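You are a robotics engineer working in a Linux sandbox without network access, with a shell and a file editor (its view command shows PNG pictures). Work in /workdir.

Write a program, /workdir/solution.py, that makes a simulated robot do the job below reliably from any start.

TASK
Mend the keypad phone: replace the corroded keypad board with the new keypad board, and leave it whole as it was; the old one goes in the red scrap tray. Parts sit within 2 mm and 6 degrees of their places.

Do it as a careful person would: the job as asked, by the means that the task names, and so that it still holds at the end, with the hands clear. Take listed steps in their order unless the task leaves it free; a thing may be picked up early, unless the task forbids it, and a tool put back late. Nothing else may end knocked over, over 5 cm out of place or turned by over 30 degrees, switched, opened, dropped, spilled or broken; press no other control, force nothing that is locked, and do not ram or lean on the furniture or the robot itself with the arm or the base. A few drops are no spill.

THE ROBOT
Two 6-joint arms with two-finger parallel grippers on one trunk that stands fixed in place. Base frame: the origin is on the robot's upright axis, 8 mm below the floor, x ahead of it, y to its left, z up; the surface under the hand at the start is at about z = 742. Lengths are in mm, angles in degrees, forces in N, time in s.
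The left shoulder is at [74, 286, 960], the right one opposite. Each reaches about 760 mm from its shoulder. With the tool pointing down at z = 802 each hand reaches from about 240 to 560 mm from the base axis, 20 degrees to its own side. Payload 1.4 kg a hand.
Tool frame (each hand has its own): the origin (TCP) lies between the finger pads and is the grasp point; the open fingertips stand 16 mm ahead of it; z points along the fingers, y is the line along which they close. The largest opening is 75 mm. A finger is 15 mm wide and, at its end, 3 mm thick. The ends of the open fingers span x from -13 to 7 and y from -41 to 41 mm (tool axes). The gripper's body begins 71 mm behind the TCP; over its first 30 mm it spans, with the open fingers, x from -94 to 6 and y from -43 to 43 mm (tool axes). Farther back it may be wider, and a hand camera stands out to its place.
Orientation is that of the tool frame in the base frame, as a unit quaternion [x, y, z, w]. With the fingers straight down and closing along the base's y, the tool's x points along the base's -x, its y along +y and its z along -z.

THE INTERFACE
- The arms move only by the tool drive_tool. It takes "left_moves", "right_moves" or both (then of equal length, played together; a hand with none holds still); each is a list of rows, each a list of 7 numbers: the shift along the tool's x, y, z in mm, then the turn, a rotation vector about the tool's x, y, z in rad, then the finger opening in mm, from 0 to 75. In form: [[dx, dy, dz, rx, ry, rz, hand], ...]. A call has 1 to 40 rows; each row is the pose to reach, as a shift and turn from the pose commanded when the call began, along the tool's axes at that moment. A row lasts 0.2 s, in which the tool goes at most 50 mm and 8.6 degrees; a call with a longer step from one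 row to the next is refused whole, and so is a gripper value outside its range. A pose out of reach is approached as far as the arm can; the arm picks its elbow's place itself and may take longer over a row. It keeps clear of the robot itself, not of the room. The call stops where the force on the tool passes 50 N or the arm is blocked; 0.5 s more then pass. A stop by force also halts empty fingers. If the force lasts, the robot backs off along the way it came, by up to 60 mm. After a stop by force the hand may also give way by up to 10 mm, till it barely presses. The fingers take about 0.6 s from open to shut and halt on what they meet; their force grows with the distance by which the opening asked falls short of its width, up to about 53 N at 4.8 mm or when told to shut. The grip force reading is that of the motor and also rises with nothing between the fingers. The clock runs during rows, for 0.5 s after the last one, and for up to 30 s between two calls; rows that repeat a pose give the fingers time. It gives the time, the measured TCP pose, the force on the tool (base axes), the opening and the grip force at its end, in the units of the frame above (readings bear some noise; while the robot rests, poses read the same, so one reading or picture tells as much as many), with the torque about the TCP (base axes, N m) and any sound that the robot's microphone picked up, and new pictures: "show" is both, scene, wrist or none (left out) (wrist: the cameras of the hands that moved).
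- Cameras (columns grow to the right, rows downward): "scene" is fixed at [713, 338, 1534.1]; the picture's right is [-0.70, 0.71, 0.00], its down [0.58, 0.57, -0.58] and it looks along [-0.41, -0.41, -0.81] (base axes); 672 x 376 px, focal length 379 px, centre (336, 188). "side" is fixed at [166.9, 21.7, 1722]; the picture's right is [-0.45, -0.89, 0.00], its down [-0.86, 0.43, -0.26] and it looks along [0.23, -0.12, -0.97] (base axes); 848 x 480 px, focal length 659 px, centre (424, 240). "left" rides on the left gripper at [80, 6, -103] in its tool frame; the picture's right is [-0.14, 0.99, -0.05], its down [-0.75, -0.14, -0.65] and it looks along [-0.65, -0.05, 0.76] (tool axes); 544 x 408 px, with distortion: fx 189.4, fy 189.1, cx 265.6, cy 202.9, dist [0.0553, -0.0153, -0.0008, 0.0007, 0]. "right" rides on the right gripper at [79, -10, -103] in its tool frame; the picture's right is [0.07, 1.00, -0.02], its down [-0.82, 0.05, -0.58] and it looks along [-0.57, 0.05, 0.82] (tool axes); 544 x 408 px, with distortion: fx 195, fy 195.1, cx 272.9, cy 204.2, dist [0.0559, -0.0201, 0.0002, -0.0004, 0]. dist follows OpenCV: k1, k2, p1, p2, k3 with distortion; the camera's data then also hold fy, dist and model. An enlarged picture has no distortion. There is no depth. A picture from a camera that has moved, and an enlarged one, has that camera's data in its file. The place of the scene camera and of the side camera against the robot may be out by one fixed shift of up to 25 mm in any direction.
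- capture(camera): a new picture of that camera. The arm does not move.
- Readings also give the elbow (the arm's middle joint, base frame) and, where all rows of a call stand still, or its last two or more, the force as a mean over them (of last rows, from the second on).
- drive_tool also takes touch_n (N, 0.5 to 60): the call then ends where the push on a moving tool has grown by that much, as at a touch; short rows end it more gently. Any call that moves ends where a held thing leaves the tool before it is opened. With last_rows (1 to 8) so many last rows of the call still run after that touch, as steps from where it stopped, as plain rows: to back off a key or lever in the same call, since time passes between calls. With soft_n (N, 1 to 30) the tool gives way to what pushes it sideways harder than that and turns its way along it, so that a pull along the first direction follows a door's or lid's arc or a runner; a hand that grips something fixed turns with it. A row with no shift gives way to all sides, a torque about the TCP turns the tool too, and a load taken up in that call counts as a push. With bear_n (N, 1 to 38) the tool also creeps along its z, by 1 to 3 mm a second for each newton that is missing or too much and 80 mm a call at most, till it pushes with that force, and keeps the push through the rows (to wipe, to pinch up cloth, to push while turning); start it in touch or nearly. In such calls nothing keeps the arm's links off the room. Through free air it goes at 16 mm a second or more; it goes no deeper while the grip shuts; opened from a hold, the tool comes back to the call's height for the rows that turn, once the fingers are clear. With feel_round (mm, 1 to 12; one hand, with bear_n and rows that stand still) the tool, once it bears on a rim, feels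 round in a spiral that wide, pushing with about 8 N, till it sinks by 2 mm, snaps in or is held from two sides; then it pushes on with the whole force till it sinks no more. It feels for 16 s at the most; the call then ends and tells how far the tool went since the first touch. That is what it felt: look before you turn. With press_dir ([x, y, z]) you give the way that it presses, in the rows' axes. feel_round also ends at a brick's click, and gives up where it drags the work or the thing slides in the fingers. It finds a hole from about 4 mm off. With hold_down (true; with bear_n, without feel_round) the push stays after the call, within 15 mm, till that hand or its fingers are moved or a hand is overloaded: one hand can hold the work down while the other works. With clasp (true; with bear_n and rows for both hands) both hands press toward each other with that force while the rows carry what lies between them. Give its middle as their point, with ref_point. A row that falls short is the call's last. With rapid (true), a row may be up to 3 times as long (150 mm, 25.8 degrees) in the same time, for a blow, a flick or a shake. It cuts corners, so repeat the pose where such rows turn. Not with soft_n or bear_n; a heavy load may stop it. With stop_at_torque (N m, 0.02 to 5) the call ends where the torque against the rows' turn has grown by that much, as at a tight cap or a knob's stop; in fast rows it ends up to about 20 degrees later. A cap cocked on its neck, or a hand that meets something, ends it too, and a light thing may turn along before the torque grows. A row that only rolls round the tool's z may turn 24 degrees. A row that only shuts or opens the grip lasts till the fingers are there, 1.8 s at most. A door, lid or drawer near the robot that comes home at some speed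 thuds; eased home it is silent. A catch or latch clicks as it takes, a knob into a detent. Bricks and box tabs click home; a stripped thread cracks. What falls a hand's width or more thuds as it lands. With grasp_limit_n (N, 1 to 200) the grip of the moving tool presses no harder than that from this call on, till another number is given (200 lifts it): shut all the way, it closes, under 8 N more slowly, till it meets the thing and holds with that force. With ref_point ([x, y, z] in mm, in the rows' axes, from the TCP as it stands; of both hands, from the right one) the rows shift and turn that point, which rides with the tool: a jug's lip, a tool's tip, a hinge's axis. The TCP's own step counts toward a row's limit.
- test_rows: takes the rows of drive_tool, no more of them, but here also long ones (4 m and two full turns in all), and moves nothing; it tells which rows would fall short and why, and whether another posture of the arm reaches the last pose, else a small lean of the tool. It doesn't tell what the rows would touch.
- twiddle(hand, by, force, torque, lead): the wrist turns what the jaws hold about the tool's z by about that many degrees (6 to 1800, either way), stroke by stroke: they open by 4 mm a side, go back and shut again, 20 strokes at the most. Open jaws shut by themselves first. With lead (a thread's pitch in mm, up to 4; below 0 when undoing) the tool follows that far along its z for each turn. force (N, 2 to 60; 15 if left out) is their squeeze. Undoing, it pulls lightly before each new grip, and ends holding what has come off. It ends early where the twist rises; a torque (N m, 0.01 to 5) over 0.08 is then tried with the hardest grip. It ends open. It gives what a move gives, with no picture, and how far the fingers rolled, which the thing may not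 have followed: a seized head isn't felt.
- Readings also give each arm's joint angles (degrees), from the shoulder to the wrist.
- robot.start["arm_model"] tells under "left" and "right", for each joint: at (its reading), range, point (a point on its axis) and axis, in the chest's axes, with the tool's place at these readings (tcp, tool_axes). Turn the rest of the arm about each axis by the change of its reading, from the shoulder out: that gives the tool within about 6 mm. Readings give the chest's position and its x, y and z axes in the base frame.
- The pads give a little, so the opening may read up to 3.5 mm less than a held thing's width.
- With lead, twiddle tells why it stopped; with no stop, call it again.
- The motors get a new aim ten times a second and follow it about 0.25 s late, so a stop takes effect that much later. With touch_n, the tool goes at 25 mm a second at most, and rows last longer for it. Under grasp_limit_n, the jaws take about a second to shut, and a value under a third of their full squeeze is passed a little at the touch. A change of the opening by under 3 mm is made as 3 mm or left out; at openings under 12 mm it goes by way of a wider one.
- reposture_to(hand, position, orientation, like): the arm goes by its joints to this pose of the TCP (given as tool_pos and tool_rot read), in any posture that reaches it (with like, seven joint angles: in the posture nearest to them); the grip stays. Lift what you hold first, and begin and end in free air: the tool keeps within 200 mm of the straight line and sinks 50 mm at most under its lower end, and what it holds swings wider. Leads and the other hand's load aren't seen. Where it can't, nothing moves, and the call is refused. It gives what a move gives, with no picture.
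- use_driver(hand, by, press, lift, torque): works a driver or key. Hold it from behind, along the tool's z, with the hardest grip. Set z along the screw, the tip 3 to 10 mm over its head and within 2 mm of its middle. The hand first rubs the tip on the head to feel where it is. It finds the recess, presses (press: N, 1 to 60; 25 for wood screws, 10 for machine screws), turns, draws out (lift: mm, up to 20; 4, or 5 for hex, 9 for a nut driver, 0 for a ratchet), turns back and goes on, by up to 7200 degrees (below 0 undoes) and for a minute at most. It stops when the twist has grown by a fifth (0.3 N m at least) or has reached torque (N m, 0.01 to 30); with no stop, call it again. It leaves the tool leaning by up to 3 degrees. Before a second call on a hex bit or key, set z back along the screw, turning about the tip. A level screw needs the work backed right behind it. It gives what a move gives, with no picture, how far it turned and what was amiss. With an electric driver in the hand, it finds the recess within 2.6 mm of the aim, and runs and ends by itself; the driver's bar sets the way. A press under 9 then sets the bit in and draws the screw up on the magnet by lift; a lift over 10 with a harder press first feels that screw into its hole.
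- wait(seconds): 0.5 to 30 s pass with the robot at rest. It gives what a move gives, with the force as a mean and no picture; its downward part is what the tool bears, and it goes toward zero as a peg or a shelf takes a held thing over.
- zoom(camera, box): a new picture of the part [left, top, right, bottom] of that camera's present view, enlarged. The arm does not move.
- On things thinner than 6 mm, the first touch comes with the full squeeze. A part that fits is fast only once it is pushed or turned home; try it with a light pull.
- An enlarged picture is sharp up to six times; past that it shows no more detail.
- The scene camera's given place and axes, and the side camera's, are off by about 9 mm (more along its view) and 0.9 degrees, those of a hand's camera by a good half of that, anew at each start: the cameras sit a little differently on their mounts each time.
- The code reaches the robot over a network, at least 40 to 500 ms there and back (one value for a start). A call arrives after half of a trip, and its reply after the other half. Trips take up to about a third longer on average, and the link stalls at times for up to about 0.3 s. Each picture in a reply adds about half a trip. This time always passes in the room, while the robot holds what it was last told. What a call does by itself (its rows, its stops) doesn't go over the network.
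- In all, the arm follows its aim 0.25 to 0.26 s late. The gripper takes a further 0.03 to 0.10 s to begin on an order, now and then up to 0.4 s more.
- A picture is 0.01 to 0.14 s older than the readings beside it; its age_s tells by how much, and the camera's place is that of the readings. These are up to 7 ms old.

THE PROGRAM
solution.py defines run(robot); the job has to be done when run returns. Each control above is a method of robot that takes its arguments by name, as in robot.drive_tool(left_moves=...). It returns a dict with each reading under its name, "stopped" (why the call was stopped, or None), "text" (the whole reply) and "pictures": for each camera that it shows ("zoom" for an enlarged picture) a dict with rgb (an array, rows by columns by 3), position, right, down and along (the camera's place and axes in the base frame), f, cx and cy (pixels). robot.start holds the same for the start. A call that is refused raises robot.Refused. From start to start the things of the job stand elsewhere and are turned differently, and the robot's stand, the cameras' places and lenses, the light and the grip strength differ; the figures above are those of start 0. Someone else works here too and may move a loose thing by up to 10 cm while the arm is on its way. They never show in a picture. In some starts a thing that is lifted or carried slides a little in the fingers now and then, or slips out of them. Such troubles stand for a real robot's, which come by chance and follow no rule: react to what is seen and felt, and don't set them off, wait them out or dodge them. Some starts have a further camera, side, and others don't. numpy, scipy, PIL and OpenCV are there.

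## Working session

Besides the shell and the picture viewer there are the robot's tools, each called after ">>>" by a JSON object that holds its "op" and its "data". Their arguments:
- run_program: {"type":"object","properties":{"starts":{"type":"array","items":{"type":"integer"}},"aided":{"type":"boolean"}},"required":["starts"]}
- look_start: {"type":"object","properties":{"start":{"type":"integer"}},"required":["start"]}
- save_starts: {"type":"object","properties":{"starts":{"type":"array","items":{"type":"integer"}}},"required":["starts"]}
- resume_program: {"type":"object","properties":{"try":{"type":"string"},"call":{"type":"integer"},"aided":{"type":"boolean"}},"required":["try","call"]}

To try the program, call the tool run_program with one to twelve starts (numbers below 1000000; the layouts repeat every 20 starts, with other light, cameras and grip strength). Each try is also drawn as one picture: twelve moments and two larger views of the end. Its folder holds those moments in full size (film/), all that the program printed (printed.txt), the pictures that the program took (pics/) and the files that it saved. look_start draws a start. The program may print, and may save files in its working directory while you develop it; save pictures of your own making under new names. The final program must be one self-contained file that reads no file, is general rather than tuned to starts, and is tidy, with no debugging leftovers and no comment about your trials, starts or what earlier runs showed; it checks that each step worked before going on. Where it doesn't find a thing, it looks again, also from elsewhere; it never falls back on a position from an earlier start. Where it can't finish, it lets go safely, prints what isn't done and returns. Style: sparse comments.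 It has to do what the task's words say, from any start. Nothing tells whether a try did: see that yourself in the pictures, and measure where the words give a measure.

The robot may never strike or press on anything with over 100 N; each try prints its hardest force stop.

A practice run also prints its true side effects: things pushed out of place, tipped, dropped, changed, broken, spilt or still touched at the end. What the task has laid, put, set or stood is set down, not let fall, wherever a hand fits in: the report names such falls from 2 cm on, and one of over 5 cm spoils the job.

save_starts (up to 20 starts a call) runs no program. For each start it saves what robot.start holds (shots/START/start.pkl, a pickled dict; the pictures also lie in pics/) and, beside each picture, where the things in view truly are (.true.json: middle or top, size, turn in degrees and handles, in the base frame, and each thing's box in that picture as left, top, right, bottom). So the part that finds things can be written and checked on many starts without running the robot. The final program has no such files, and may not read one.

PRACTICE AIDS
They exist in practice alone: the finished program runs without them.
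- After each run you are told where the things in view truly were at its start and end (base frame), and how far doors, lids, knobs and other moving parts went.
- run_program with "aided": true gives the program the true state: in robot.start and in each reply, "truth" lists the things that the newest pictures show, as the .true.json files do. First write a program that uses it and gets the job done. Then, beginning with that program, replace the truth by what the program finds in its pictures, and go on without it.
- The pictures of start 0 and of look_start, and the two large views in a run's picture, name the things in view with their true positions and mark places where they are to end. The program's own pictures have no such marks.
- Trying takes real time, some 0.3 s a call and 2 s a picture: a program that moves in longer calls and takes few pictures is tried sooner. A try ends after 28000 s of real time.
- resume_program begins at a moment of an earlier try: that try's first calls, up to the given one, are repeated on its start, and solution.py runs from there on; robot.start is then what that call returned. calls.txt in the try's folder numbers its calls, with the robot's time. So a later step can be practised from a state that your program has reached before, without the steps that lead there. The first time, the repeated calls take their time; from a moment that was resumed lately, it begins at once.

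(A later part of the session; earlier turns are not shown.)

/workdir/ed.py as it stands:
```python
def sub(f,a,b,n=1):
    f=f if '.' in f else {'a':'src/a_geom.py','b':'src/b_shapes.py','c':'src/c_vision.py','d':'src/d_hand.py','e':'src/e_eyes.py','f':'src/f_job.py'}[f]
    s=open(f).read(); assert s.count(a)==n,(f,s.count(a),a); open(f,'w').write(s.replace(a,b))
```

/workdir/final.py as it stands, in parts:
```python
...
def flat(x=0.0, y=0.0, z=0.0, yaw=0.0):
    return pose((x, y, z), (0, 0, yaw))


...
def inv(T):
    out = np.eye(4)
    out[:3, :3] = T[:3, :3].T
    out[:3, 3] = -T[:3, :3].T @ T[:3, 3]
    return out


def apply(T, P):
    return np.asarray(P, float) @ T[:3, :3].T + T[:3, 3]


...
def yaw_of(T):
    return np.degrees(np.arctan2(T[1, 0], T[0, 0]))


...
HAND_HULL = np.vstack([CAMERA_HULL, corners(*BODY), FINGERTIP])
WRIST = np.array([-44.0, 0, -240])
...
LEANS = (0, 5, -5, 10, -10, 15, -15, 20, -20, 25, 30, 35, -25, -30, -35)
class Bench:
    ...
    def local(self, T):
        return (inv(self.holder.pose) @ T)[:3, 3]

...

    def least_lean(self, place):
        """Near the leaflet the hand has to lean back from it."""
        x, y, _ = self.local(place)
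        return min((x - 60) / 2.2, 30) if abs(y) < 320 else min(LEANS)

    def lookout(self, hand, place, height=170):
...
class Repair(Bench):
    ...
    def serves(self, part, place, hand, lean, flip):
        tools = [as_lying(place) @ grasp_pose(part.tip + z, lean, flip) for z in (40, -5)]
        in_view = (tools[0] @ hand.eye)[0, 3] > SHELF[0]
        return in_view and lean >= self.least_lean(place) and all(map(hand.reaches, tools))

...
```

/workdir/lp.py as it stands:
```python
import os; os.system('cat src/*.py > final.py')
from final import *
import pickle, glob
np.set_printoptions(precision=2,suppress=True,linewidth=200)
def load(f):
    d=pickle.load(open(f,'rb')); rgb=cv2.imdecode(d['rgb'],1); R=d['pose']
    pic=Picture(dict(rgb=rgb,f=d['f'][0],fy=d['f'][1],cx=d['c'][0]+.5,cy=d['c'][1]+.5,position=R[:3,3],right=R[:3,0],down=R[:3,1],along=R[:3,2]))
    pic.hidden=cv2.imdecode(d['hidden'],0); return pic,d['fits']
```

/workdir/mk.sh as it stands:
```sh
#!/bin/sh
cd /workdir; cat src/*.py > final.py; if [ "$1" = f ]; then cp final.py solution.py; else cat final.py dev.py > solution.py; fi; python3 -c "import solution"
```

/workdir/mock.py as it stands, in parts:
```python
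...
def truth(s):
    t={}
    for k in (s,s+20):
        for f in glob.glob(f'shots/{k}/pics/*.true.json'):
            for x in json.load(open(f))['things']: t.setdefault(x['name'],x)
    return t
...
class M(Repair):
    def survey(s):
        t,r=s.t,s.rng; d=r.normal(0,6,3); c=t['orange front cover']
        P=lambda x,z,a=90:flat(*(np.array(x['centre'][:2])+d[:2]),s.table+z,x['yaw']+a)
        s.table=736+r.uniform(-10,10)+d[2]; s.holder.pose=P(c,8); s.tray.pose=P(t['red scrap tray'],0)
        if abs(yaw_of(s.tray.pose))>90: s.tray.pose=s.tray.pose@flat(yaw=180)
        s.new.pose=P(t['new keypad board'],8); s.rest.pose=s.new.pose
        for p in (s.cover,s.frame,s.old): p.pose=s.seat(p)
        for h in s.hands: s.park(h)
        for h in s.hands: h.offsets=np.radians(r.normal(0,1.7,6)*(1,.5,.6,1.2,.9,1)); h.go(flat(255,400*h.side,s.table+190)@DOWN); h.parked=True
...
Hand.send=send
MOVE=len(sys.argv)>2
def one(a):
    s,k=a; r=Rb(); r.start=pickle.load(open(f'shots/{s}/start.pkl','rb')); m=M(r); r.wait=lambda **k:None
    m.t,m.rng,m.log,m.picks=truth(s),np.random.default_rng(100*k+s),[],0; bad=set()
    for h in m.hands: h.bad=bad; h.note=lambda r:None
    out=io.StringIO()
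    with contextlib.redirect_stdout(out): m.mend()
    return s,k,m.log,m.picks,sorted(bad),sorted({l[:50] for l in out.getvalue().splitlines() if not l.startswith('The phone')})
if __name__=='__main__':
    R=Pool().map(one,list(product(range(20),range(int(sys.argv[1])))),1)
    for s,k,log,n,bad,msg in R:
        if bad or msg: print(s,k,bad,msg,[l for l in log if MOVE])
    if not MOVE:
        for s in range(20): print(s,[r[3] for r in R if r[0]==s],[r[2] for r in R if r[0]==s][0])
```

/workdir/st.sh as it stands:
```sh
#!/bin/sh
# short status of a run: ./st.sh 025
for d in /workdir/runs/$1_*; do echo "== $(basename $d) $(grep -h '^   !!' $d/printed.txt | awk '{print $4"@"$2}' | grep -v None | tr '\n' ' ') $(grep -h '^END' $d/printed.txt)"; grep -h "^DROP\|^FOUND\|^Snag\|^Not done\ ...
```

```bash
cd /workdir && cat > e_.py <<'E'
from ed import sub
sub('e','''    def least_lean(self, place):
        """Near the leaflet the hand has to lean back from it."""
        x, y, _ = self.local(place)
        return min((x - 60) / 2.2, 30) if abs(y) < 320 else min(LEANS)
''','''    def clear_of_leaflet(self, tool):
        x, y, z = apply(inv(self.holder.pose) @ tool, np.vstack([HAND_HULL, WRIST - (45, 0, 0)])).T
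        return np.all((x < 115 + 0.58 * z) | (np.abs(y) > 260))
''')
sub('f','return in_view and lean >= self.least_lean(place) and all','return in_view and (lean >= 30 or self.clear_of_leaflet(tools[1])) and all')
sub('mock.py','''    m.t,m.rng,m.log,m.picks=truth(s),np.random.default_rng(100*k+s),[],0; bad=set()
''','''    m.t,m.rng,m.log,m.picks=truth(s),np.random.default_rng(100*k+s),[],0; bad=set()
    if RAND:
        U=m.rng.uniform; H=flat(U(285,480),U(-190,150),0,U(-15,15))
        while H[0,3]<330 and abs(H[1,3])>120 or np.hypot(*H[:2,3])>490: H=flat(U(285,480),U(-190,150),0,U(-15,15))
        N=flat(U(15,195),U(-350,-128),0,U(-60,60)+180*(U()<.5))
        while N[0,3]>70 and N[1,3]>-250: N=flat(U(15,195),U(-350,-128),0,U(-60,60)+180*(U()<.5))
        for n,T in (('orange front cover',H),('red scrap tray',H@flat(U(0,200),U(235,356),0,U(-55,40))),('new keypad board',H@N)):
            m.t[n]=dict(centre=T[:3,3],yaw=yaw_of(T)-90); m.log.append('%s@%d,%d,%d'%(n[:3],*T[:2,3],yaw_of(T)))
''')
sub('mock.py',"MOVE=len(sys.argv)>2","MOVE='move' in sys.argv; RAND='rand' in sys.argv")
sub('mock.py',"[l for l in log if MOVE]","[l for l in log if MOVE or RAND]")
sub('mock.py',"    if not MOVE:\n","    if not MOVE and not RAND:\n")
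E
python3 e_.py && time python3 mock.py 2 | cut -c1-200;  time timeout 500 python3 mock.py 6 rand | cut -c1-260
```

```text
0 [7, 7] ['fro -95,-105', 'mid -95,105', 'cor 46,292', 'new -80,-210']
1 [6, 6] ['fro -95,105', 'mid -95,-104', 'cor 38,315']
2 [7, 7] ['fro -65,-105', 'mid -50,105', 'cor 111,231', 'new 25,-210']
3 [7, 7] ['fro -95,105', 'mid -95,-105', 'cor 118,304', 'new 9,-195']
4 [7, 6] ['fro -4,105', 'mid 10,-104', 'cor -5,180', 'cor 82,300']
5 [6, 6] ['fro -124,-105', 'mid -95,104', 'cor 107,355']
6 [7, 7] ['fro -50,-105', 'mid -35,104', 'cor 95,341', 'new 25,-209']
7 [6, 7] ['fro -65,105', 'mid -20,-104', 'cor 96,327']
8 [7, 7] ['fro -80,104', 'mid -80,-104', 'cor 53,333', 'new 25,-134']
9 [6, 6] ['fro -65,105', 'mid -20,-104', 'cor 70,296']
10 [7, 7] ['fro -95,105', 'mid -95,-105', 'cor 1,265', 'new 25,-165']
11 [6, 6] ['fro -80,104', 'mid -80,-105', 'cor -2,316']
12 [6, 6] ['fro -95,-104', 'mid -80,105', 'cor 20,346']
13 [6, 6] ['fro -65,104', 'mid -35,180', 'cor 111,320']
14 [7, 7] ['fro -94,104', 'mid -94,-105', 'cor 201,323', 'new -140,-209']
15 [7, 7] ['fro -65,-105', 'mid -35,105', 'cor 160,352', 'new -35,-225']
16 [7, 7] ['fro -20,105', 'mid -20,-105', 'cor 128,320', 'new -50,-210']
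17 [7, 7] ['fro -65,105', 'mid -50,-105', 'cor 53,251', 'new -35,-210']
18 [6, 6] ['fro -95,-105', 'mid -94,105', 'cor 5,309']
19 [7, 7] ['fro -95,-104', 'mid -95,105', 'cor 92,277', 'new 25,-165']
0 1 [] ['Not done: putting the corroded board in the tray, ', 'Snag: no way is found to carry the corroded board.'] ['ora@447,12,-6', 'red@663,309,-43', 'new@455,-122,5', 'fro -95,105', 'mid -125,-104']
5 5 [] ['Not done: putting the corroded board in the tray, ', 'Snag: no way is found to carry the corroded board.'] ['ora@450,49,-14', 'red@721,337,-61', 'new@485,-228,23', 'fro -95,105', 'mid -95,-104']
8 2 [] ['Not done: putting the corroded board in the tray, ', 'Snag: no way is found to carry the corroded board.'] ['ora@471,41,-8', 'red@687,252,-40', 'new@609,-272,-50', 'fro -95,105', 'mid -95,-105']
11 5 [] ['Not done: putting the corroded board in the tray, ', 'Snag: no way is found to carry the corroded board.'] ['ora@469,-37,-6', 'red@676,274,-43', 'new@469,-175,168', 'fro -124,-105', 'mid -110,105']
15 2 [] ['Not done: putting the corroded board in the tray, ', 'Snag: no way is found to carry the corroded board.'] ['ora@451,-11,-12', 'red@709,268,25', 'new@456,-319,-46', 'fro -95,-105', 'mid -95,-179']
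17 3 [] ['Not done: fitting the new board, putting the frame', 'Snag: no way is found to carry the new board.'] ['ora@467,-119,14', 'red@440,227,31', 'new@702,-386,172', 'fro -95,-105', 'mid -95,105', 'cor 25,165', 'cor 61,342']
19 2 [] ['Not done: fitting the new board, putting the frame', 'Snag: no way is found to carry the new board.'] ['ora@419,-90,9', 'red@400,233,-21', 'new@658,-355,-132', 'fro -95,-105', 'mid -95,105', 'cor 34,322']
real	0m56.917s
user	1m52.489s
sys	0m0.183s

real	2m37.511s
user	5m9.926s
sys	0m0.434s
```

```bash
cd /workdir && cat > e_.py <<'E'
from ed import sub
sub('mock.py',"list(product(range(20),","list(product(eval(os.environ.get('L','range(20)')),")
sub('mock.py',"d=r.normal(0,6,3);","d=r.normal(0,6,3)-(float(os.environ.get('B',0)),0,0);")
sub('mock.py',"for s in range(20): print","for s in sorted({r[0] for r in R}): print")
E
python3 e_.py; L='[4,13,16]' B=10 timeout 550 python3 mock.py 24 | cut -c1-260
```

```text
4 [7, 6, 6, 7, 6, 6, 7, 6, 6, 7, 6, 6, 6, 7, 6, 6, 6, 7, 6, 6, 7, 6, 6, 7] ['fro -4,105', 'mid 25,-104', 'cor 10,225', 'cor 82,300']
13 [6, 6, 6, 6, 7, 7, 6, 6, 6, 6, 7, 6, 6, 6, 6, 6, 6, 6, 6, 6, 6, 6, 6, 6] ['fro -50,104', 'mid -35,180', 'cor 111,320']
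16 [7, 7, 7, 7, 7, 7, 7, 7, 7, 7, 7, 7, 7, 7, 7, 7, 7, 7, 7, 7, 7, 7, 7, 7] ['fro -20,105', 'mid -5,-105', 'cor 128,320', 'new -50,-210']
```

```bash
cd /workdir && ./mk.sh && cp -r src bak/src044; rm -rf runs/01[0-9]_* runs/02[0-5]_*; du -sh runs
```

```text
4.0G	runs
```

>>> {"op": "run_program", "data": {"starts": [53,64,46,48,50,51,52,55,56,57]}}

```text
start 53: the program ran to its end; ended at 627 s after 222 calls; force stops 0; side effects: none; picture: runs/044_start53/film.png
truly, at the start (base frame, mm): new keypad board middle [335.0, -173.0, 748.0], turned -79.0 degrees; grey rubber keypad middle [284.0, 18.0, 766.0], turned -100.0 degrees; small phone display middle [327.0, 11.0, 764.0], turned -100.0 degrees; black back shell middle [306.0, 14.0, 755.0], turned -100.0 degrees; orange front cover middle [306.0, 14.0, 761.0], turned -100.0 degrees; scrap top [471.0, 310.0, 743.0], turned -92.0 degrees; narrow board rest middle [332.0, -175.0, 743.0], turned -53.0 degrees; leaflet middle [542.0, -31.0, 881.0], turned -100.0 degrees; red scrap tray middle [471.0, 310.0, 751.0], turned -92.0 degrees
truly, at the end (base frame, mm): new keypad board middle [306.0, 15.0, 756.0], turned -100.0 degrees; white mid frame middle [306.0, 15.0, 761.0], turned -100.0 degrees; grey rubber keypad middle [284.0, 19.0, 766.0], turned -100.0 degrees; small phone display middle [327.0, 11.0, 764.0], turned -100.0 degrees; gold earpiece middle [353.0, 7.0, 764.0], turned -100.0 degrees; black back shell middle [306.0, 14.0, 755.0], turned -100.0 degrees; orange front cover middle [306.0, 14.0, 761.0], turned -100.0 degrees; corroded keypad board middle [465.0, 310.0, 744.0], turned -92.0 degrees; scrap top [469.0, 310.0, 743.0], turned -92.0 degrees; red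 scrap tray middle [469.0, 310.0, 751.0], turned -92.0 degrees; narrow board rest middle [332.0, -175.0, 743.0], turned -53.0 degrees
.0 t0.0) err [-2.  -1.7 -0.6] [-0.1  0.1  0.1] short -0.6 F [-0.7 -0.7 -1.4]  e119
END t 627 cpu 9
=======================================================================================================================================================================================================================================================================================================================================================================================================================================================================================================================================================================================================================================================================================================================================================================================================================================================================================================================================================================================================================================================================================================================================================================================================================================================================================================================================================================================================================================================================================================================================================================================================================================================================================================================================================================================================================================================================================================================================================================================================================================================================================================================================================================================================================================================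=========================================================================================================================================================================================================================================

start 64: the program ran to its end; ended at 585 s after 201 calls; force stops 0; side effects: none; picture: runs/044_start64/film.png
truly, at the start (base frame, mm): new keypad board middle [321.0, -403.0, 753.0], turned -95.0 degrees; grey rubber keypad middle [269.0, -70.0, 772.0], turned -95.0 degrees; small phone display middle [314.0, -74.0, 770.0], turned -95.0 degrees; black back shell middle [292.0, -72.0, 760.0], turned -95.0 degrees; orange front cover middle [292.0, -72.0, 767.0], turned -95.0 degrees; scrap top [400.0, 220.0, 747.0], turned -148.0 degrees; leaflet middle [516.0, -99.0, 870.0], turned -102.0 degrees; narrow board rest middle [327.0, -401.0, 748.0], turned -95.0 degrees; red scrap tray middle [400.0, 220.0, 755.0], turned -148.0 degrees
truly, at the end (base frame, mm): new keypad board middle [292.0, -72.0, 762.0], turned -95.0 degrees; white mid frame middle [293.0, -72.0, 766.0], turned -95.0 degrees; grey rubber keypad middle [270.0, -70.0, 772.0], turned -95.0 degrees; small phone display middle [315.0, -74.0, 770.0], turned -95.0 degrees; gold earpiece middle [343.0, -77.0, 770.0], turned -95.0 degrees; black back shell middle [292.0, -72.0, 760.0], turned -95.0 degrees; orange front cover middle [292.0, -72.0, 767.0], turned -95.0 degrees; corroded keypad board middle [403.0, 217.0, 749.0], turned -148.0 degrees; scrap top [400.0, 221.0, 747.0], turned -148.0 degrees; narrow board rest middle [327.0, -401.0, 748.0], turned -95.0 degrees; coiled cable middle [347.0, 634.0, 915.0]; red scrap tray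 middle [400.0, 221.0, 755.0], turned -148.0 degrees; bottom right small parts cabinet drawer middle [537.0, 644.0, 937.0], slid to 0.0 (shut 0.0, open 125.0); third right small parts cabinet drawer middle [537.0, 644.0, 1010.0], slid to 0.0 (shut 0.0, open 125.0); leaflet middle [516.0, -99.0, 870.0], turned -102.0 degrees; second right small parts cabinet drawer middle [537.0, 644.0, 1083.0], slid to 0.0 (shut 0.0, open 125.0)
truly, parts that move: bottom right small parts cabinet drawer slides from 0 (shut) to 125 (open) mm: 0 at the start, 0 to 0 on the way, 0 at the end; third right small parts cabinet drawer slides from 0 (shut) to 125 (open) mm: 0 at the start, 0 to 0 on the way, 0 at the end; second right small parts cabinet drawer slides from 0 (shut) to 125 (open) mm: 0 at the start, 0 to 0 on the way, 0 at the end
 y0.0 t0.0) err [-1.5  2.7 -1.7] [0.2 0.2 0.3] short -1.7 F [ 0.3  0.2 -1.1]  e118
END t 585 cpu 9
======================================================================================================================================================================================================================================================================================================================================================================================================================================================================================================================================================================================================================================================================================================================================================================================================================================================================================================================================================================================================================================================================================================================================================================================================================================================================================================================================================================================================================================================================================================================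==========================================================================================================================================================================================================================================================================================================================================================================================================================================================================================================================================================================================================================================================================================================================================================================================================================================================================================================================================================================

start 46: the program ran to its end; ended at 707 s after 236 calls; force stops 0; side effects: none; picture: runs/044_start46/film.png
truly, at the start (base frame, mm): new keypad board middle [479.0, -320.0, 752.0], turned 113.0 degrees; grey rubber keypad middle [299.0, -40.0, 770.0], turned -96.0 degrees; small phone display middle [342.0, -45.0, 768.0], turned -96.0 degrees; black back shell middle [321.0, -43.0, 759.0], turned -96.0 degrees; orange front cover middle [321.0, -43.0, 765.0], turned -96.0 degrees; scrap top [452.0, 287.0, 747.0], turned -102.0 degrees; red scrap tray middle [452.0, 287.0, 755.0], turned -102.0 degrees; narrow board rest middle [475.0, -318.0, 747.0], turned -93.0 degrees; leaflet middle [577.0, -57.0, 872.0], turned -102.0 degrees
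truly, at the end (base frame, mm): new keypad board middle [321.0, -43.0, 760.0], turned -96.0 degrees; grey rubber keypad middle [299.0, -41.0, 770.0], turned -95.0 degrees; small phone display middle [343.0, -45.0, 768.0], turned -96.0 degrees; black back shell middle [321.0, -43.0, 759.0], turned -96.0 degrees; orange front cover middle [321.0, -43.0, 765.0], turned -95.0 degrees; corroded keypad board middle [453.0, 287.0, 748.0], turned -102.0 degrees; scrap top [452.0, 287.0, 747.0], turned -102.0 degrees; narrow board rest middle [475.0, -318.0, 747.0], turned -93.0 degrees; red scrap tray middle [452.0, 287.0, 755.0], turned -102.0 degrees; coiled cable middle [417.0, 711.0, 914.0]; bottom right small parts cabinet drawer middle [573.0, 670.0, 937.0], slid to 0.0 (shut 0.0, open 125.0); third right small parts cabinet drawer middle [573.0, 670.0, 1010.0], slid to 0.0 (shut 0.0, open 125.0)
truly, parts that move: bottom right small parts cabinet drawer slides from 0 (shut) to 125 (open) mm: 0 at the start, 0 to 0 on the way, 0 at the end; third right small parts cabinet drawer slides from 0 (shut) to 125 (open) mm: 0 at the start, 0 to 0 on the way, 0 at the end; second right small parts cabinet drawer slides from 0 (shut) to 125 (open) mm: 0 at the start, 0 to 0 on the way, 0 at the end
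0 t0.0) err [-1.8  1.  -4.6] [-0.1  0.7  0.4] short -4.6 F [ 0.8  0.8 -1.4]  e119
END t 707 cpu 10
=============================================================================================================================================================================================================================================================================================================================================================================================================================================================================================================================================================================================================================================================================================================================================================================================================================================================================================================================================================================================================================================================================================================================================================================================================================================================================================================================================================================================================================================================================================================================================================================================================================================================================================================================================================================================================================================================================================================================================================================================================================================================================================================================================================================================================================================================================================================================================================================================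===================================================================================================

start 48: the program ran to its end; ended at 606 s after 241 calls; force stops 0; side effects: none; picture: runs/044_start48/film.png
truly, at the start (base frame, mm): new keypad board middle [443.0, -297.0, 743.0], turned 96.0 degrees; grey rubber keypad middle [353.0, -17.0, 761.0], turned -93.0 degrees; small phone display middle [398.0, -19.0, 759.0], turned -93.0 degrees; black back shell middle [376.0, -18.0, 749.0], turned -93.0 degrees; orange front cover middle [376.0, -18.0, 756.0], turned -93.0 degrees; scrap top [447.0, 312.0, 737.0], turned -143.0 degrees; narrow board rest middle [441.0, -300.0, 737.0], turned -113.0 degrees; red scrap tray middle [447.0, 312.0, 745.0], turned -143.0 degrees; leaflet middle [621.0, -8.0, 859.0], turned -91.0 degrees
truly, at the end (base frame, mm): new keypad board middle [376.0, -18.0, 751.0], turned -93.0 degrees; grey rubber keypad middle [353.0, -17.0, 761.0], turned -93.0 degrees; small phone display middle [398.0, -19.0, 759.0], turned -93.0 degrees; black back shell middle [376.0, -18.0, 749.0], turned -93.0 degrees; orange front cover middle [376.0, -18.0, 756.0], turned -93.0 degrees; corroded keypad board middle [449.0, 315.0, 738.0], turned -143.0 degrees; scrap top [447.0, 312.0, 737.0], turned -143.0 degrees; red scrap tray middle [447.0, 312.0, 745.0], turned -143.0 degrees; narrow board rest middle [442.0, -299.0, 737.0], turned -112.0 degrees; privacy film pack middle [90.0, -684.0, 640.0], turned -3.0 degrees; screen glass pack middle [84.0, -714.0, 642.0], turned -4.0 degrees
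y0.0 t0.0) err [-1.2  0.4 -5.5] [0.2 0.7 0.3] short -5.4 F [ 0.4  0.5 -1.3]  e121
END t 606 cpu 10
=============================================================================================================================================================================================================================================================================================================================================================================================================================================================================================================================================================================================================================================================================================================================================================================================================================================================================================================================================================================================================================================================================================================================================================================================================================================================================================================================================================================================================================================================================================================================================================================================================================================================================================================================================================================================================================================================================================================================================================================================================================================================================================================================================================================================================================================================================================================================================================================================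===================================================================================================

start 50: the program ran to its end; ended at 562 s after 236 calls; force stops 0; side effects: none; picture: runs/044_start50/film.png
truly, at the start (base frame, mm): new keypad board middle [522.0, -256.0, 748.0], turned 65.0 degrees; grey rubber keypad middle [408.0, 55.0, 766.0], turned -91.0 degrees; small phone display middle [453.0, 54.0, 764.0], turned -91.0 degrees; black back shell middle [431.0, 55.0, 754.0], turned -91.0 degrees; orange front cover middle [431.0, 55.0, 761.0], turned -91.0 degrees; scrap top [437.0, 320.0, 742.0], turned -89.0 degrees; red scrap tray middle [437.0, 320.0, 750.0], turned -89.0 degrees; narrow board rest middle [518.0, -258.0, 742.0], turned -134.0 degrees; leaflet middle [723.0, 56.0, 880.0], turned -90.0 degrees
truly, at the end (base frame, mm): new keypad board middle [431.0, 54.0, 756.0], turned -91.0 degrees; white mid frame middle [431.0, 54.0, 760.0], turned -91.0 degrees; grey rubber keypad middle [408.0, 55.0, 766.0], turned -91.0 degrees; small phone display middle [453.0, 54.0, 764.0], turned -91.0 degrees; gold earpiece middle [480.0, 53.0, 764.0], turned -91.0 degrees; black back shell middle [431.0, 54.0, 754.0], turned -91.0 degrees; orange front cover middle [431.0, 54.0, 761.0], turned -91.0 degrees; corroded keypad board middle [440.0, 320.0, 744.0], turned -89.0 degrees; scrap top [437.0, 320.0, 742.0], turned -89.0 degrees; red scrap tray middle [437.0, 320.0, 750.0], turned -89.0 degrees; privacy film pack middle [167.0, -620.0, 647.0], turned -1.0 degrees; narrow board rest middle [519.0, -257.0, 742.0], turned -134.0 degrees; screen glass pack middle [162.0, -651.0, 644.0], turned -2.0 degrees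; earpiece pack middle [153.0, -682.0, 633.0], turned -1.0 degrees; privacy film pack middle [172.0, -710.0, 641.0], turned -2.0 degrees; coiled cable middle [377.0, 822.0, 909.0]
0 t0.0) err [ 2.6  1.9 -2.3] [-0.2 -0.5 -0.4] short -2.2 F [ 1.5  0.4 -0.3]  e119
END t 562 cpu 12
=========================================================================================================================================================================================================================================================================================================================================================================================================================================================================================================================================================================================================================================================================================================================================================================================================================================================================================================================================================================================================================================================================================================================================================================================================================================================================================================================================================================================================================================================================================================================================================================================================================================================================================================================================================================================================================================================================================================================================================================================================================================================================================================================================================================================================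=======================================================================================================================================================================================================================================================================================

start 51: the program ran to its end; ended at 487 s after 210 calls; force stops 0; side effects: none; picture: runs/044_start51/film.png
truly, at the start (base frame, mm): new keypad board middle [490.0, -77.0, 752.0], turned -83.0 degrees; grey rubber keypad middle [342.0, 144.0, 772.0], turned -77.0 degrees; small phone display middle [386.0, 154.0, 770.0], turned -77.0 degrees; black back shell middle [364.0, 149.0, 759.0], turned -77.0 degrees; orange front cover middle [364.0, 149.0, 766.0], turned -77.0 degrees; scrap top [291.0, 457.0, 747.0], turned -76.0 degrees; narrow board rest middle [490.0, -79.0, 747.0], turned -105.0 degrees; red scrap tray middle [291.0, 457.0, 755.0], turned -76.0 degrees; leaflet middle [659.0, 212.0, 885.0], turned -76.0 degrees
truly, at the end (base frame, mm): new keypad board middle [364.0, 149.0, 761.0], turned -77.0 degrees; white mid frame middle [364.0, 149.0, 766.0], turned -77.0 degrees; grey rubber keypad middle [341.0, 143.0, 772.0], turned -76.0 degrees; small phone display middle [386.0, 154.0, 770.0], turned -77.0 degrees; gold earpiece middle [414.0, 160.0, 770.0], turned -76.0 degrees; black back shell middle [364.0, 149.0, 759.0], turned -77.0 degrees; orange front cover middle [364.0, 149.0, 766.0], turned -77.0 degrees; corroded keypad board middle [296.0, 462.0, 748.0], turned -76.0 degrees; scrap top [290.0, 461.0, 747.0], turned -76.0 degrees; red scrap tray middle [290.0, 461.0, 755.0], turned -76.0 degrees; privacy film pack middle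 [278.0, -570.0, 651.0], turned 13.0 degrees; screen glass pack middle [281.0, -601.0, 653.0], turned 12.0 degrees; earpiece pack middle [280.0, -634.0, 641.0], turned 13.0 degrees; privacy film pack middle [306.0, -656.0, 644.0], turned 12.0 degrees; lens guard pack middle [307.0, -685.0, 643.0], turned 13.0 degrees; narrow board rest middle [490.0, -79.0, 747.0], turned -105.0 degrees
.0 t0.0) err [-2.1 -1.5 -4.6] [-0.2  0.6 -0.5] short -4.6 F [ 0.6 -0.8 -1.3]  e119
END t 487 cpu 9
=======================================================================================================================================================================================================================================================================================================================================================================================================================================================================================================================================================================================================================================================================================================================================================================================================================================================================================================================================================================================================================================================================================================================================================================================================================================================================================================================================================================================================================================================================================================================================================================================================================================================================================================================================================================================================================================================================================================================================================================================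=========================================================================================================================================================================================================================================================================================================================================================================================================================================================================================================

start 52: the program ran to its end; ended at 557 s after 208 calls; force stops 0; side effects: none; picture: runs/044_start52/film.png
truly, at the start (base frame, mm): new keypad board middle [484.0, -292.0, 740.0], turned -101.0 degrees; grey rubber keypad middle [352.0, -21.0, 758.0], turned -96.0 degrees; small phone display middle [396.0, -25.0, 757.0], turned -96.0 degrees; black back shell middle [374.0, -23.0, 747.0], turned -96.0 degrees; orange front cover middle [374.0, -23.0, 753.0], turned -96.0 degrees; scrap top [431.0, 319.0, 734.0], turned -113.0 degrees; red scrap tray middle [431.0, 319.0, 742.0], turned -113.0 degrees; narrow board rest middle [486.0, -293.0, 734.0], turned -76.0 degrees; leaflet middle [613.0, -21.0, 858.0], turned -100.0 degrees
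truly, at the end (base frame, mm): new keypad board middle [375.0, -23.0, 748.0], turned -96.0 degrees; white mid frame middle [374.0, -23.0, 753.0], turned -96.0 degrees; grey rubber keypad middle [351.0, -21.0, 758.0], turned -96.0 degrees; small phone display middle [396.0, -26.0, 757.0], turned -96.0 degrees; gold earpiece middle [424.0, -28.0, 757.0], turned -96.0 degrees; black back shell middle [374.0, -23.0, 747.0], turned -96.0 degrees; orange front cover middle [374.0, -23.0, 753.0], turned -96.0 degrees; corroded keypad board middle [437.0, 318.0, 736.0], turned -113.0 degrees; scrap top [430.0, 320.0, 734.0], turned -113.0 degrees; red scrap tray middle [430.0, 320.0, 742.0], turned -113.0 degrees; narrow board rest middle [486.0, -293.0, 734.0], turned -76.0 degrees; coiled cable middle [413.0, 679.0, 901.0]; privacy film pack middle [54.0, -673.0, 639.0], turned -6.0 degrees
truly, parts that move: bottom right small parts cabinet drawer slides from 0 (shut) to 125 (open) mm: 0 at the start, 0 to 0 on the way, 0 at the end; third right small parts cabinet drawer slides from 0 (shut) to 125 (open) mm: 0 at the start, 0 to 0 on the way, 0 at the end; second right small parts cabinet drawer slides from 0 (shut) to 125 (open) mm: 0 at the start, 0 to 0 on the way, 0 at the end
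0 t0.0) err [-1.   1.6 -2.5] [-0.2  0.4 -0. ] short -2.5 F [ 0.2  0.1 -0.8]  e121
END t 557 cpu 25
=============================================================================================================================================================================================================================================================================================================================================================================================================================================================================================================================================================================================================================================================================================================================================================================================================================================================================================================================================================================================================================================================================================================================================================================================================================================================================================================================================================================================================================================================================================================================================================================================================================================================================================================================================================================================================================================================================================================================================================================================================================================================================================================================================================================================================================================================================================================================================================================================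===================================================================================================

start 55: the program ran to its end; ended at 572 s after 233 calls; force stops 0; side effects: none; picture: runs/044_start55/film.png
truly, at the start (base frame, mm): new keypad board middle [461.0, -362.0, 745.0], turned 73.0 degrees; grey rubber keypad middle [335.0, -80.0, 763.0], turned -81.0 degrees; small phone display middle [379.0, -74.0, 761.0], turned -81.0 degrees; black back shell middle [358.0, -77.0, 751.0], turned -81.0 degrees; orange front cover middle [358.0, -77.0, 758.0], turned -81.0 degrees; scrap top [461.0, 296.0, 739.0], turned -55.0 degrees; red scrap tray middle [461.0, 296.0, 747.0], turned -55.0 degrees; leaflet middle [605.0, -35.0, 876.0], turned -81.0 degrees; narrow board rest middle [462.0, -364.0, 739.0], turned -82.0 degrees
truly, at the end (base frame, mm): new keypad board middle [357.0, -77.0, 753.0], turned -81.0 degrees; grey rubber keypad middle [336.0, -81.0, 763.0], turned -83.0 degrees; small phone display middle [379.0, -74.0, 761.0], turned -81.0 degrees; black back shell middle [358.0, -77.0, 751.0], turned -81.0 degrees; orange front cover middle [358.0, -77.0, 758.0], turned -82.0 degrees; corroded keypad board middle [461.0, 294.0, 741.0], turned -55.0 degrees; scrap top [461.0, 296.0, 739.0], turned -55.0 degrees; narrow board rest middle [462.0, -362.0, 739.0], turned -83.0 degrees; coiled cable middle [263.0, 684.0, 906.0]; red scrap tray middle [461.0, 296.0, 747.0], turned -55.0 degrees; second right small parts cabinet drawer middle [425.0, 676.0, 1075.0], slid to 0.0 (shut 0.0, open 125.0); top drawer middle [266.0, 799.0, 779.0], slid to 0.0 (shut 0.0, open 475.0)
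truly, parts that move: bottom right small parts cabinet drawer slides from 0 (shut) to 125 (open) mm: 0 at the start, 0 to 0 on the way, 0 at the end; second right small parts cabinet drawer slides from 0 (shut) to 125 (open) mm: 0 at the start, 0 to 0 on the way, 0 at the end; top drawer slides from 0 (shut) to 475 (open) mm: 0 at the start, 0 to 0 on the way, 0 at the end
.0 t0.0) err [ 0.3  0.8 -3.9] [ 0.3  0.5 -0. ] short -3.9 F [-0.5  1.  -1.7]  e120
END t 572 cpu 9
===================================================================================================================================================================================================================================================================================================================================================================================================================================================================================================================================================================================================================================================================================================================================================================================================================================================================================================================================================================================================================================================================================================================================================================================================================================================================================================================================================================================================================================================================================================================================================================================================================================================================================================================================================================================================================================================================================================================================================================================================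=============================================================================================================================================================================================================================================================================================================================================================================================================================================================================================

start 56: the program ran to its end; ended at 591 s after 280 calls; force stops 0; side effects: none; picture: runs/044_start56/film.png
truly, at the start (base frame, mm): new keypad board middle [389.0, -222.0, 743.0], turned 99.0 degrees; grey rubber keypad middle [286.0, -18.0, 762.0], turned -85.0 degrees; small phone display middle [332.0, -14.0, 760.0], turned -85.0 degrees; black back shell middle [310.0, -16.0, 750.0], turned -85.0 degrees; orange front cover middle [310.0, -16.0, 757.0], turned -85.0 degrees; scrap top [410.0, 314.0, 737.0], turned -50.0 degrees; narrow board rest middle [388.0, -220.0, 737.0], turned -79.0 degrees; leaflet middle [566.0, 10.0, 865.0], turned -89.0 degrees; red scrap tray middle [410.0, 314.0, 745.0], turned -50.0 degrees
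truly, at the end (base frame, mm): new keypad board middle [310.0, -16.0, 752.0], turned -85.0 degrees; white mid frame middle [310.0, -15.0, 756.0], turned -85.0 degrees; grey rubber keypad middle [286.0, -18.0, 762.0], turned -85.0 degrees; small phone display middle [332.0, -14.0, 760.0], turned -85.0 degrees; gold earpiece middle [361.0, -10.0, 760.0], turned -85.0 degrees; black back shell middle [310.0, -16.0, 750.0], turned -85.0 degrees; orange front cover middle [310.0, -16.0, 757.0], turned -85.0 degrees; corroded keypad board middle [409.0, 313.0, 739.0], turned -50.0 degrees; scrap top [410.0, 313.0, 737.0], turned -50.0 degrees; red scrap tray middle [410.0, 313.0, 745.0], turned -50.0 degrees; narrow board rest middle [388.0, -220.0, 737.0], turned -79.0 degrees; third right small parts cabinet drawer middle [423.0, 732.0, 1000.0], slid to 0.0 (shut 0.0, open 125.0); second right small parts cabinet drawer middle [423.0, 732.0, 1073.0], slid to 0.0 (shut 0.0, open 125.0)
truly, parts that move: second right small parts cabinet drawer slides from 0 (shut) to 125 (open) mm: 0 at the start, 0 to 0 on the way, 0 at the end; top drawer slides from 0 (shut) to 475 (open) mm: 0 at the start, 0 to 0 on the way, 0 at the end; bottom right small parts cabinet drawer slides from 0 (shut) to 125 (open) mm: 0 at the start, 0 to 0 on the way, 0 at the end; third right small parts cabinet drawer slides from 0 (shut) to 125 (open) mm: 0 at the start, 0 to 0 on the way, 0 at the end
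0 t0.0) err [-1.6  1.6 -3.3] [-0.1  0.5  0.1] short -3.4 F [-0.5  1.  -1. ]  e121
END t 591 cpu 11
=============================================================================================================================================================================================================================================================================================================================================================================================================================================================================================================================================================================================================================================================================================================================================================================================================================================================================================================================================================================================================================================================================================================================================================================================================================================================================================================================================================================================================================================================================================================================================================================================================================================================================================================================================================================================================================================================================================================================================================================================================================================================================================================================================================================================================================================================================================================================================================================================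===================================================================================================

start 57: the program ran to its end; ended at 574 s after 233 calls; force stops 0; side effects: none; picture: runs/044_start57/film.png
truly, at the start (base frame, mm): new keypad board middle [485.0, -228.0, 748.0], turned 92.0 degrees; grey rubber keypad middle [325.0, 56.0, 766.0], turned -78.0 degrees; small phone display middle [369.0, 65.0, 764.0], turned -78.0 degrees; black back shell middle [348.0, 61.0, 754.0], turned -78.0 degrees; orange front cover middle [348.0, 61.0, 761.0], turned -78.0 degrees; scrap top [348.0, 318.0, 742.0], turned -87.0 degrees; red scrap tray middle [348.0, 318.0, 750.0], turned -87.0 degrees; leaflet middle [629.0, 110.0, 868.0], turned -82.0 degrees; narrow board rest middle [487.0, -230.0, 742.0], turned -88.0 degrees
truly, at the end (base frame, mm): new keypad board middle [348.0, 61.0, 756.0], turned -78.0 degrees; white mid frame middle [348.0, 61.0, 760.0], turned -78.0 degrees; grey rubber keypad middle [326.0, 56.0, 766.0], turned -78.0 degrees; small phone display middle [370.0, 65.0, 764.0], turned -78.0 degrees; gold earpiece middle [397.0, 71.0, 764.0], turned -79.0 degrees; black back shell middle [348.0, 61.0, 754.0], turned -78.0 degrees; orange front cover middle [348.0, 61.0, 761.0], turned -78.0 degrees; corroded keypad board middle [349.0, 320.0, 744.0], turned -87.0 degrees; scrap top [348.0, 321.0, 742.0], turned -87.0 degrees; red scrap tray middle [348.0, 321.0, 750.0], turned -87.0 degrees; narrow board rest middle [487.0, -230.0, 742.0], turned -88.0 degrees; coiled cable middle [186.0, 760.0, 909.0]; privacy film pack middle [239.0, -655.0, 648.0], turned 11.0 degrees; screen glass pack middle [241.0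, -687.0, 644.0], turned 11.0 degrees; earpiece pack middle [239.0, -719.0, 636.0], turned 11.0 degrees
0 t0.0) err [-1.8 -2.4 -3.8] [-0.1  0.5 -0.1] short -3.7 F [-0.5 -1.1  0. ]  e120
END t 574 cpu 10
=====================================================================================================================================================================================================================================================================================================================================================================================================================================================================================================================================================================================================================================================================================================================================================================================================================================================================================================================================================================================================================================================================================================================================================================================================================================================================================================================================================================================================================================================================================================================================================================================================================================================================================================================================================================================================================================================================================================================================================================================================================================================================================================================================================================================================================================================================================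===========================================================================================================================================================================================================
```

```bash
cd /workdir; ./st.sh 044 | grep -v 'is mended' | cut -c1-150; for s in 46 48 55; do grep -E 'earpiece|in holder (keypad|display)' runs/044_start$s/printed.txt | cut -c1-150;  grep 'in holder mid' runs/044_start$s/printed.txt | tail -1; done
```

```text
== 044_start46 pop@153 snap@691  END t 707 cpu 10
== 044_start48 pop@113 snap@593  END t 606 cpu 10
== 044_start50 pop,@121 snap@123 snap@547  END t 562 cpu 12
== 044_start51 pop@115 snap@474  END t 487 cpu 9
== 044_start52 pop@123 snap@544  END t 557 cpu 25
      1 Snag: the left arm stopped in row 11 (left hand): the held thing left the tool; the commanded pose is now the measured o
== 044_start53 pop@130 pop,@132 snap@612  END t 627 cpu 9
== 044_start55 pop@124 snap@560  END t 572 cpu 9
== 044_start56 pop@125 snap@576  END t 591 cpu 11
== 044_start57 pop@125 snap@561  END t 574 cpu 10
== 044_start64 pop@132 snap@567  END t 585 cpu 9
     in holder keypad [ 0.1 -0.4  0.1 -0.  -0.  -0.1] [0.5 0.1]
     in holder display [-0.4  0.3  0.1 -0.  -0.   0. ] [0.5 0.1]
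   v063 r earpiece r 4 q 0.78 [-0.3 -0.3  0.2 -0.  -0.   1.2] (379.5,-56.9,763.5 y-5.5 t0.0)
> install earpiece t 560
     in holder mid frame [ 0.5  0.4 -0.2  0.   0.  -0. ] [0.6 0.2]
     in holder keypad [ 0.4  0.5 -0.   0.2 -0.1  0.2] [0.8 0.1]
     in holder display [-0.4 -0.2  0.1  0.2 -0.1  0. ] [0.5 0.2]
   v062 r earpiece r 4 q 0.69 [-0.6  0.2  0.1  0.2 -0.1 -0.5] (426.2,-7.8,752.9 y-1.6 t0.0)
> install earpiece t 467
     in holder mid frame [ 0.5  0.3  0.  -0.2  0.1 -0. ] [0.6 0.2]
     in holder keypad [-0.1 -0.3  0.1  0.  -0.1 -1.6] [1.1 0.1]
     in holder display [-0.7  0.3  0.1  0.  -0.1 -0. ] [0.8 0.2]
   v061 r earpiece r 4 q 0.62 [-0.2 -0.   0.2  0.  -0.1  0.4] (411.8,-73.0,755.2 y8.5 t0.0)
> install earpiece t 472
     in holder mid frame [ 0.2  0.2 -0.1 -0.   0.1 -0. ] [0.2 0.2]
```

```bash
cd /workdir && grep -B6 -A8 '!! 132' runs/044_start53/printed.txt | cut -c1-150; for f in runs/0{26,27,29,30,31,32,33,34,38,42,43,44}_*/printed.txt; do [ -f $f ] && awk -v f=$f '/^> (pick|pull_cover)/{p=$0} /^> put/{q=$2} /^Snag/{print substr(f,6,11), "|", substr(p,3,22), "|", q, "|", substr($0,7,90)}' $f; done | grep -v "isn't found\|no way" | cut -c1-150
```

```text
    go l (284.5,39.8,788.1 y45.4 t42.0) err [ 0.4 -0.5  0.3] [ 0.1  0.  -0.1] short 0.3 F [-0.4  0.9 -2.4] se e143
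    go l (284.5,39.8,779.1 y45.4 t42.0) err [ 0.3 -1.7  5.2] [0.3 0.4 0.1] short 5.4 F [-0.7  1.6  3.5] to e143
   bear left [  2.5   0.  -14. ] [-1.4  0.3 13.6]
   fingers 0 48.8
   !! 130 right pop None [ 7.9  4.5 -1.8]
    go r (354.9,19.5,773.9 y-7.3 t12.2) err [-0.2  0.7 -5.8] [ 0.4  0.6 -0.2] short -5.5 F [ 7.9  4.5 -1.8] to e59
   !! 132 right pop, snap None [ 1.6  2.1 -1.6]
    go r (354.9,19.6,777.9 y-7.3 t12.2) err [-0.2  0.1 -7.3] [ 1.  -0.3  0. ] short -7.0 F [ 1.6  2.1 -1.6] to e59
    go r (354.9,19.6,781.9 y-7.3 t12.2) err [ -0.2   0.1 -11. ] [ 1.3 -0.2  0.2] short -10.5 F [ 3.6  3.2 -2. ] to e58
    go r (354.9,19.6,785.9 y-7.3 t12.2) err [ -0.1   0.3 -14.8] [ 1.5 -0.6  0.2] short -14.4 F [ 3.4  3.6 -3.1] to e59
    go r (354.9,19.6,789.9 y-7.3 t12.2) err [  1.    0.7 -18. ] [ 1.4 -1.1  0.7] short -17.7 F [ 1.4  2.7 -5.2] to e59
    go r (354.8,19.5,773.9 y-7.3 t12.2) err [ 0.2  0.2 -3.7] [ 0.9 -0.4  0.6] short -3.5 F [4.2 2.6 0.2] to e59
   bear left 0 [-0.1  0.5  0.1]
    go l (324.7,195.7,875.1 y-7.2 t10.0) err [ 0.2 -1.7 -1.5] [ 0.2  1.1 -0.5] short -1.5 F [ 1.3 -0.7  1.2]  e117
    go l (250.0,400.0,925.2 y0.0 t0.0) err [-1.6 -2.2  0.6] [-0.4  0.1 -0.1] short 0.6 F [-0.7 -0.5 -0.1]  e118
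026_start0/ | pull_cover t 73 |  | the holder isn't seen.
026_start0/ | pick new board right 0 | put_in_phone | the right arm stopped: stopped in row 16 (right hand): the held thing left the tool; the c
026_start0/ | pick new board right 0 | put_in_phone | the right arm stopped: stopped in row 11 (right hand): the held thing left the tool; the c
026_start0/ | pick new board right 0 | put_in_phone | the grip on the new board is 0.0 mm wide.
026_start1/ | pull_cover t 75 |  | the holder isn't seen.
026_start1/ | pick corroded board le | put_in_tray | the corroded board isn't seen in the hand.
029_start22 | pick corroded board le | put_in_tray | the tray isn't where it was.
029_start22 | pick corroded board le | put_in_tray | the tray isn't where it was.
029_start23 | pick mid frame left 0  | put_in_phone | the left arm stopped: stopped in row 7 (left hand): the held thing left the tool; the comm
029_start27 | pull_cover t 74 |  | the cover doesn't come loose.
029_start27 | pull_cover t 142 |  | the left arm stopped: stopped in row 9 (left hand): the force on the tool passed its limit
029_start28 | pick new board right 0 | put_in_phone | the right arm stopped: stopped in row 17 (right hand): the held thing left the tool; the c
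029_start33 | pull_cover t 75 |  | the other hand doesn't get over the phone.
029_start33 | pull_cover t 116 |  | the other hand doesn't get over the phone.
029_start33 | pull_cover t 154 |  | the other hand doesn't get over the phone.
029_start33 | pull_cover t 192 |  | the other hand doesn't get over the phone.
029_start33 | pull_cover t 230 |  | the other hand doesn't get over the phone.
029_start33 | pull_cover t 272 |  | the other hand doesn't get over the phone.
034_start36 | pick new board right 0 | put_in_phone | the right arm stopped in row 20 (right hand): the held thing left the tool; the commanded 
034_start39 | pick corroded board le | put_on_table | the left arm stopped in row 2 (left hand): the held thing left the tool; the commanded pos
038_start10 | pull_cover t 77 | put_on_table | let go.
038_start10 | pick new board right 2 | put_on_table | let go.
038_start10 | pick new board right 1 | put_in_phone | let go.
038_start10 | pick new board left 0  | put_in_phone | the grip on the new board is 0.0 mm wide.
038_start10 | pick front cover left  | put_in_phone | let go.
038_start14 | pick corroded board le | put_in_tray | let go.
038_start14 | pick corroded board le | put_in_tray | let go.
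038_start14 | pick new board right 0 | put_on_table | let go.
038_start14 | pick new board right 0 | put_on_table | the new board isn't where it was.
038_start14 | pick front cover left  | put_in_phone | let go.
038_start15 | pick corroded board le | put_in_tray | let go.
038_start15 | pick corroded board le | put_in_tray | the grip on the corroded board is 0.3 mm wide.
038_start15 | pick new board right 0 | put_on_table | let go.
038_start15 | pick front cover left  | put_in_phone | the front cover isn't where it was.
038_start15 | pick front cover left  | put_in_phone | a pose is out of reach.
038_start15 | pick front cover left  | put_in_phone | a pose is out of reach.
038_start15 | pick front cover left  | put_in_phone | a pose is out of reach.
038_start15 | pick front cover left  | put_in_phone | a pose is out of reach.
038_start15 | pick front cover left  | put_in_phone | a pose is out of reach.
038_start17 | pick corroded board le | put_in_tray | let go.
038_start17 | pick corroded board le | put_in_tray | let go.
038_start17 | pick corroded board le | put_in_tray | the grip on the corroded board is 0.0 mm wide.
038_start17 | pick corroded board le | put_in_tray | the grip on the corroded board is 0.0 mm wide.
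038_start17 | pick corroded board le | put_in_tray | the grip on the corroded board is 0.0 mm wide.
038_start17 | pick new board right 1 | put_on_table | let go.
038_start17 | pick front cover left  | put_in_phone | let go.
038_start17 | pick front cover left  | put_in_phone | the left arm stopped in row 7 (left hand): the held thing left the tool; the commanded pos
038_start18 | pull_cover t 72 | put_on_table | let go.
038_start18 | pick corroded board le | put_in_tray | let go.
038_start18 | pick new board right 0 | put_in_phone | let go.
038_start18 | pick new board right 0 | put_in_phone | the grip on the new board is 0.0 mm wide.
038_start18 | pick new board right 0 | put_in_phone | the grip on the new board is 0.0 mm wide.
038_start18 | pick new board right 0 | put_in_phone | the grip on the new board is 0.1 mm wide.
038_start18 | pick new board right 0 | put_in_phone | the grip on the new board is 0.0 mm wide.
038_start18 | pick new board right 0 | put_in_phone | the grip on the new board is 0.0 mm wide.
038_start9/ | pull_cover t 87 | put_on_table | let go.
038_start9/ | pick front cover right | put_on_table | the front cover isn't where it was.
042_start44 | pick corroded board le | put_in_tray | the left arm stopped in row 7 (left hand): the held thing left the tool; the commanded pos
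042_start49 | pick new board right 3 | put_in_phone | the right arm fell short.
042_start53 |  |  | the holder isn't seen.
042_start53 |  |  | the right camera doesn't show the fingers and the phone.
043_start50 | pick corroded board le | put_on_table | the left arm stopped in row 9 (left hand): the held thing left the tool; the commanded pos
044_start52 | pick mid frame left 0  | put_in_phone | the left arm stopped in row 11 (left hand): the held thing left the tool; the commanded po
```

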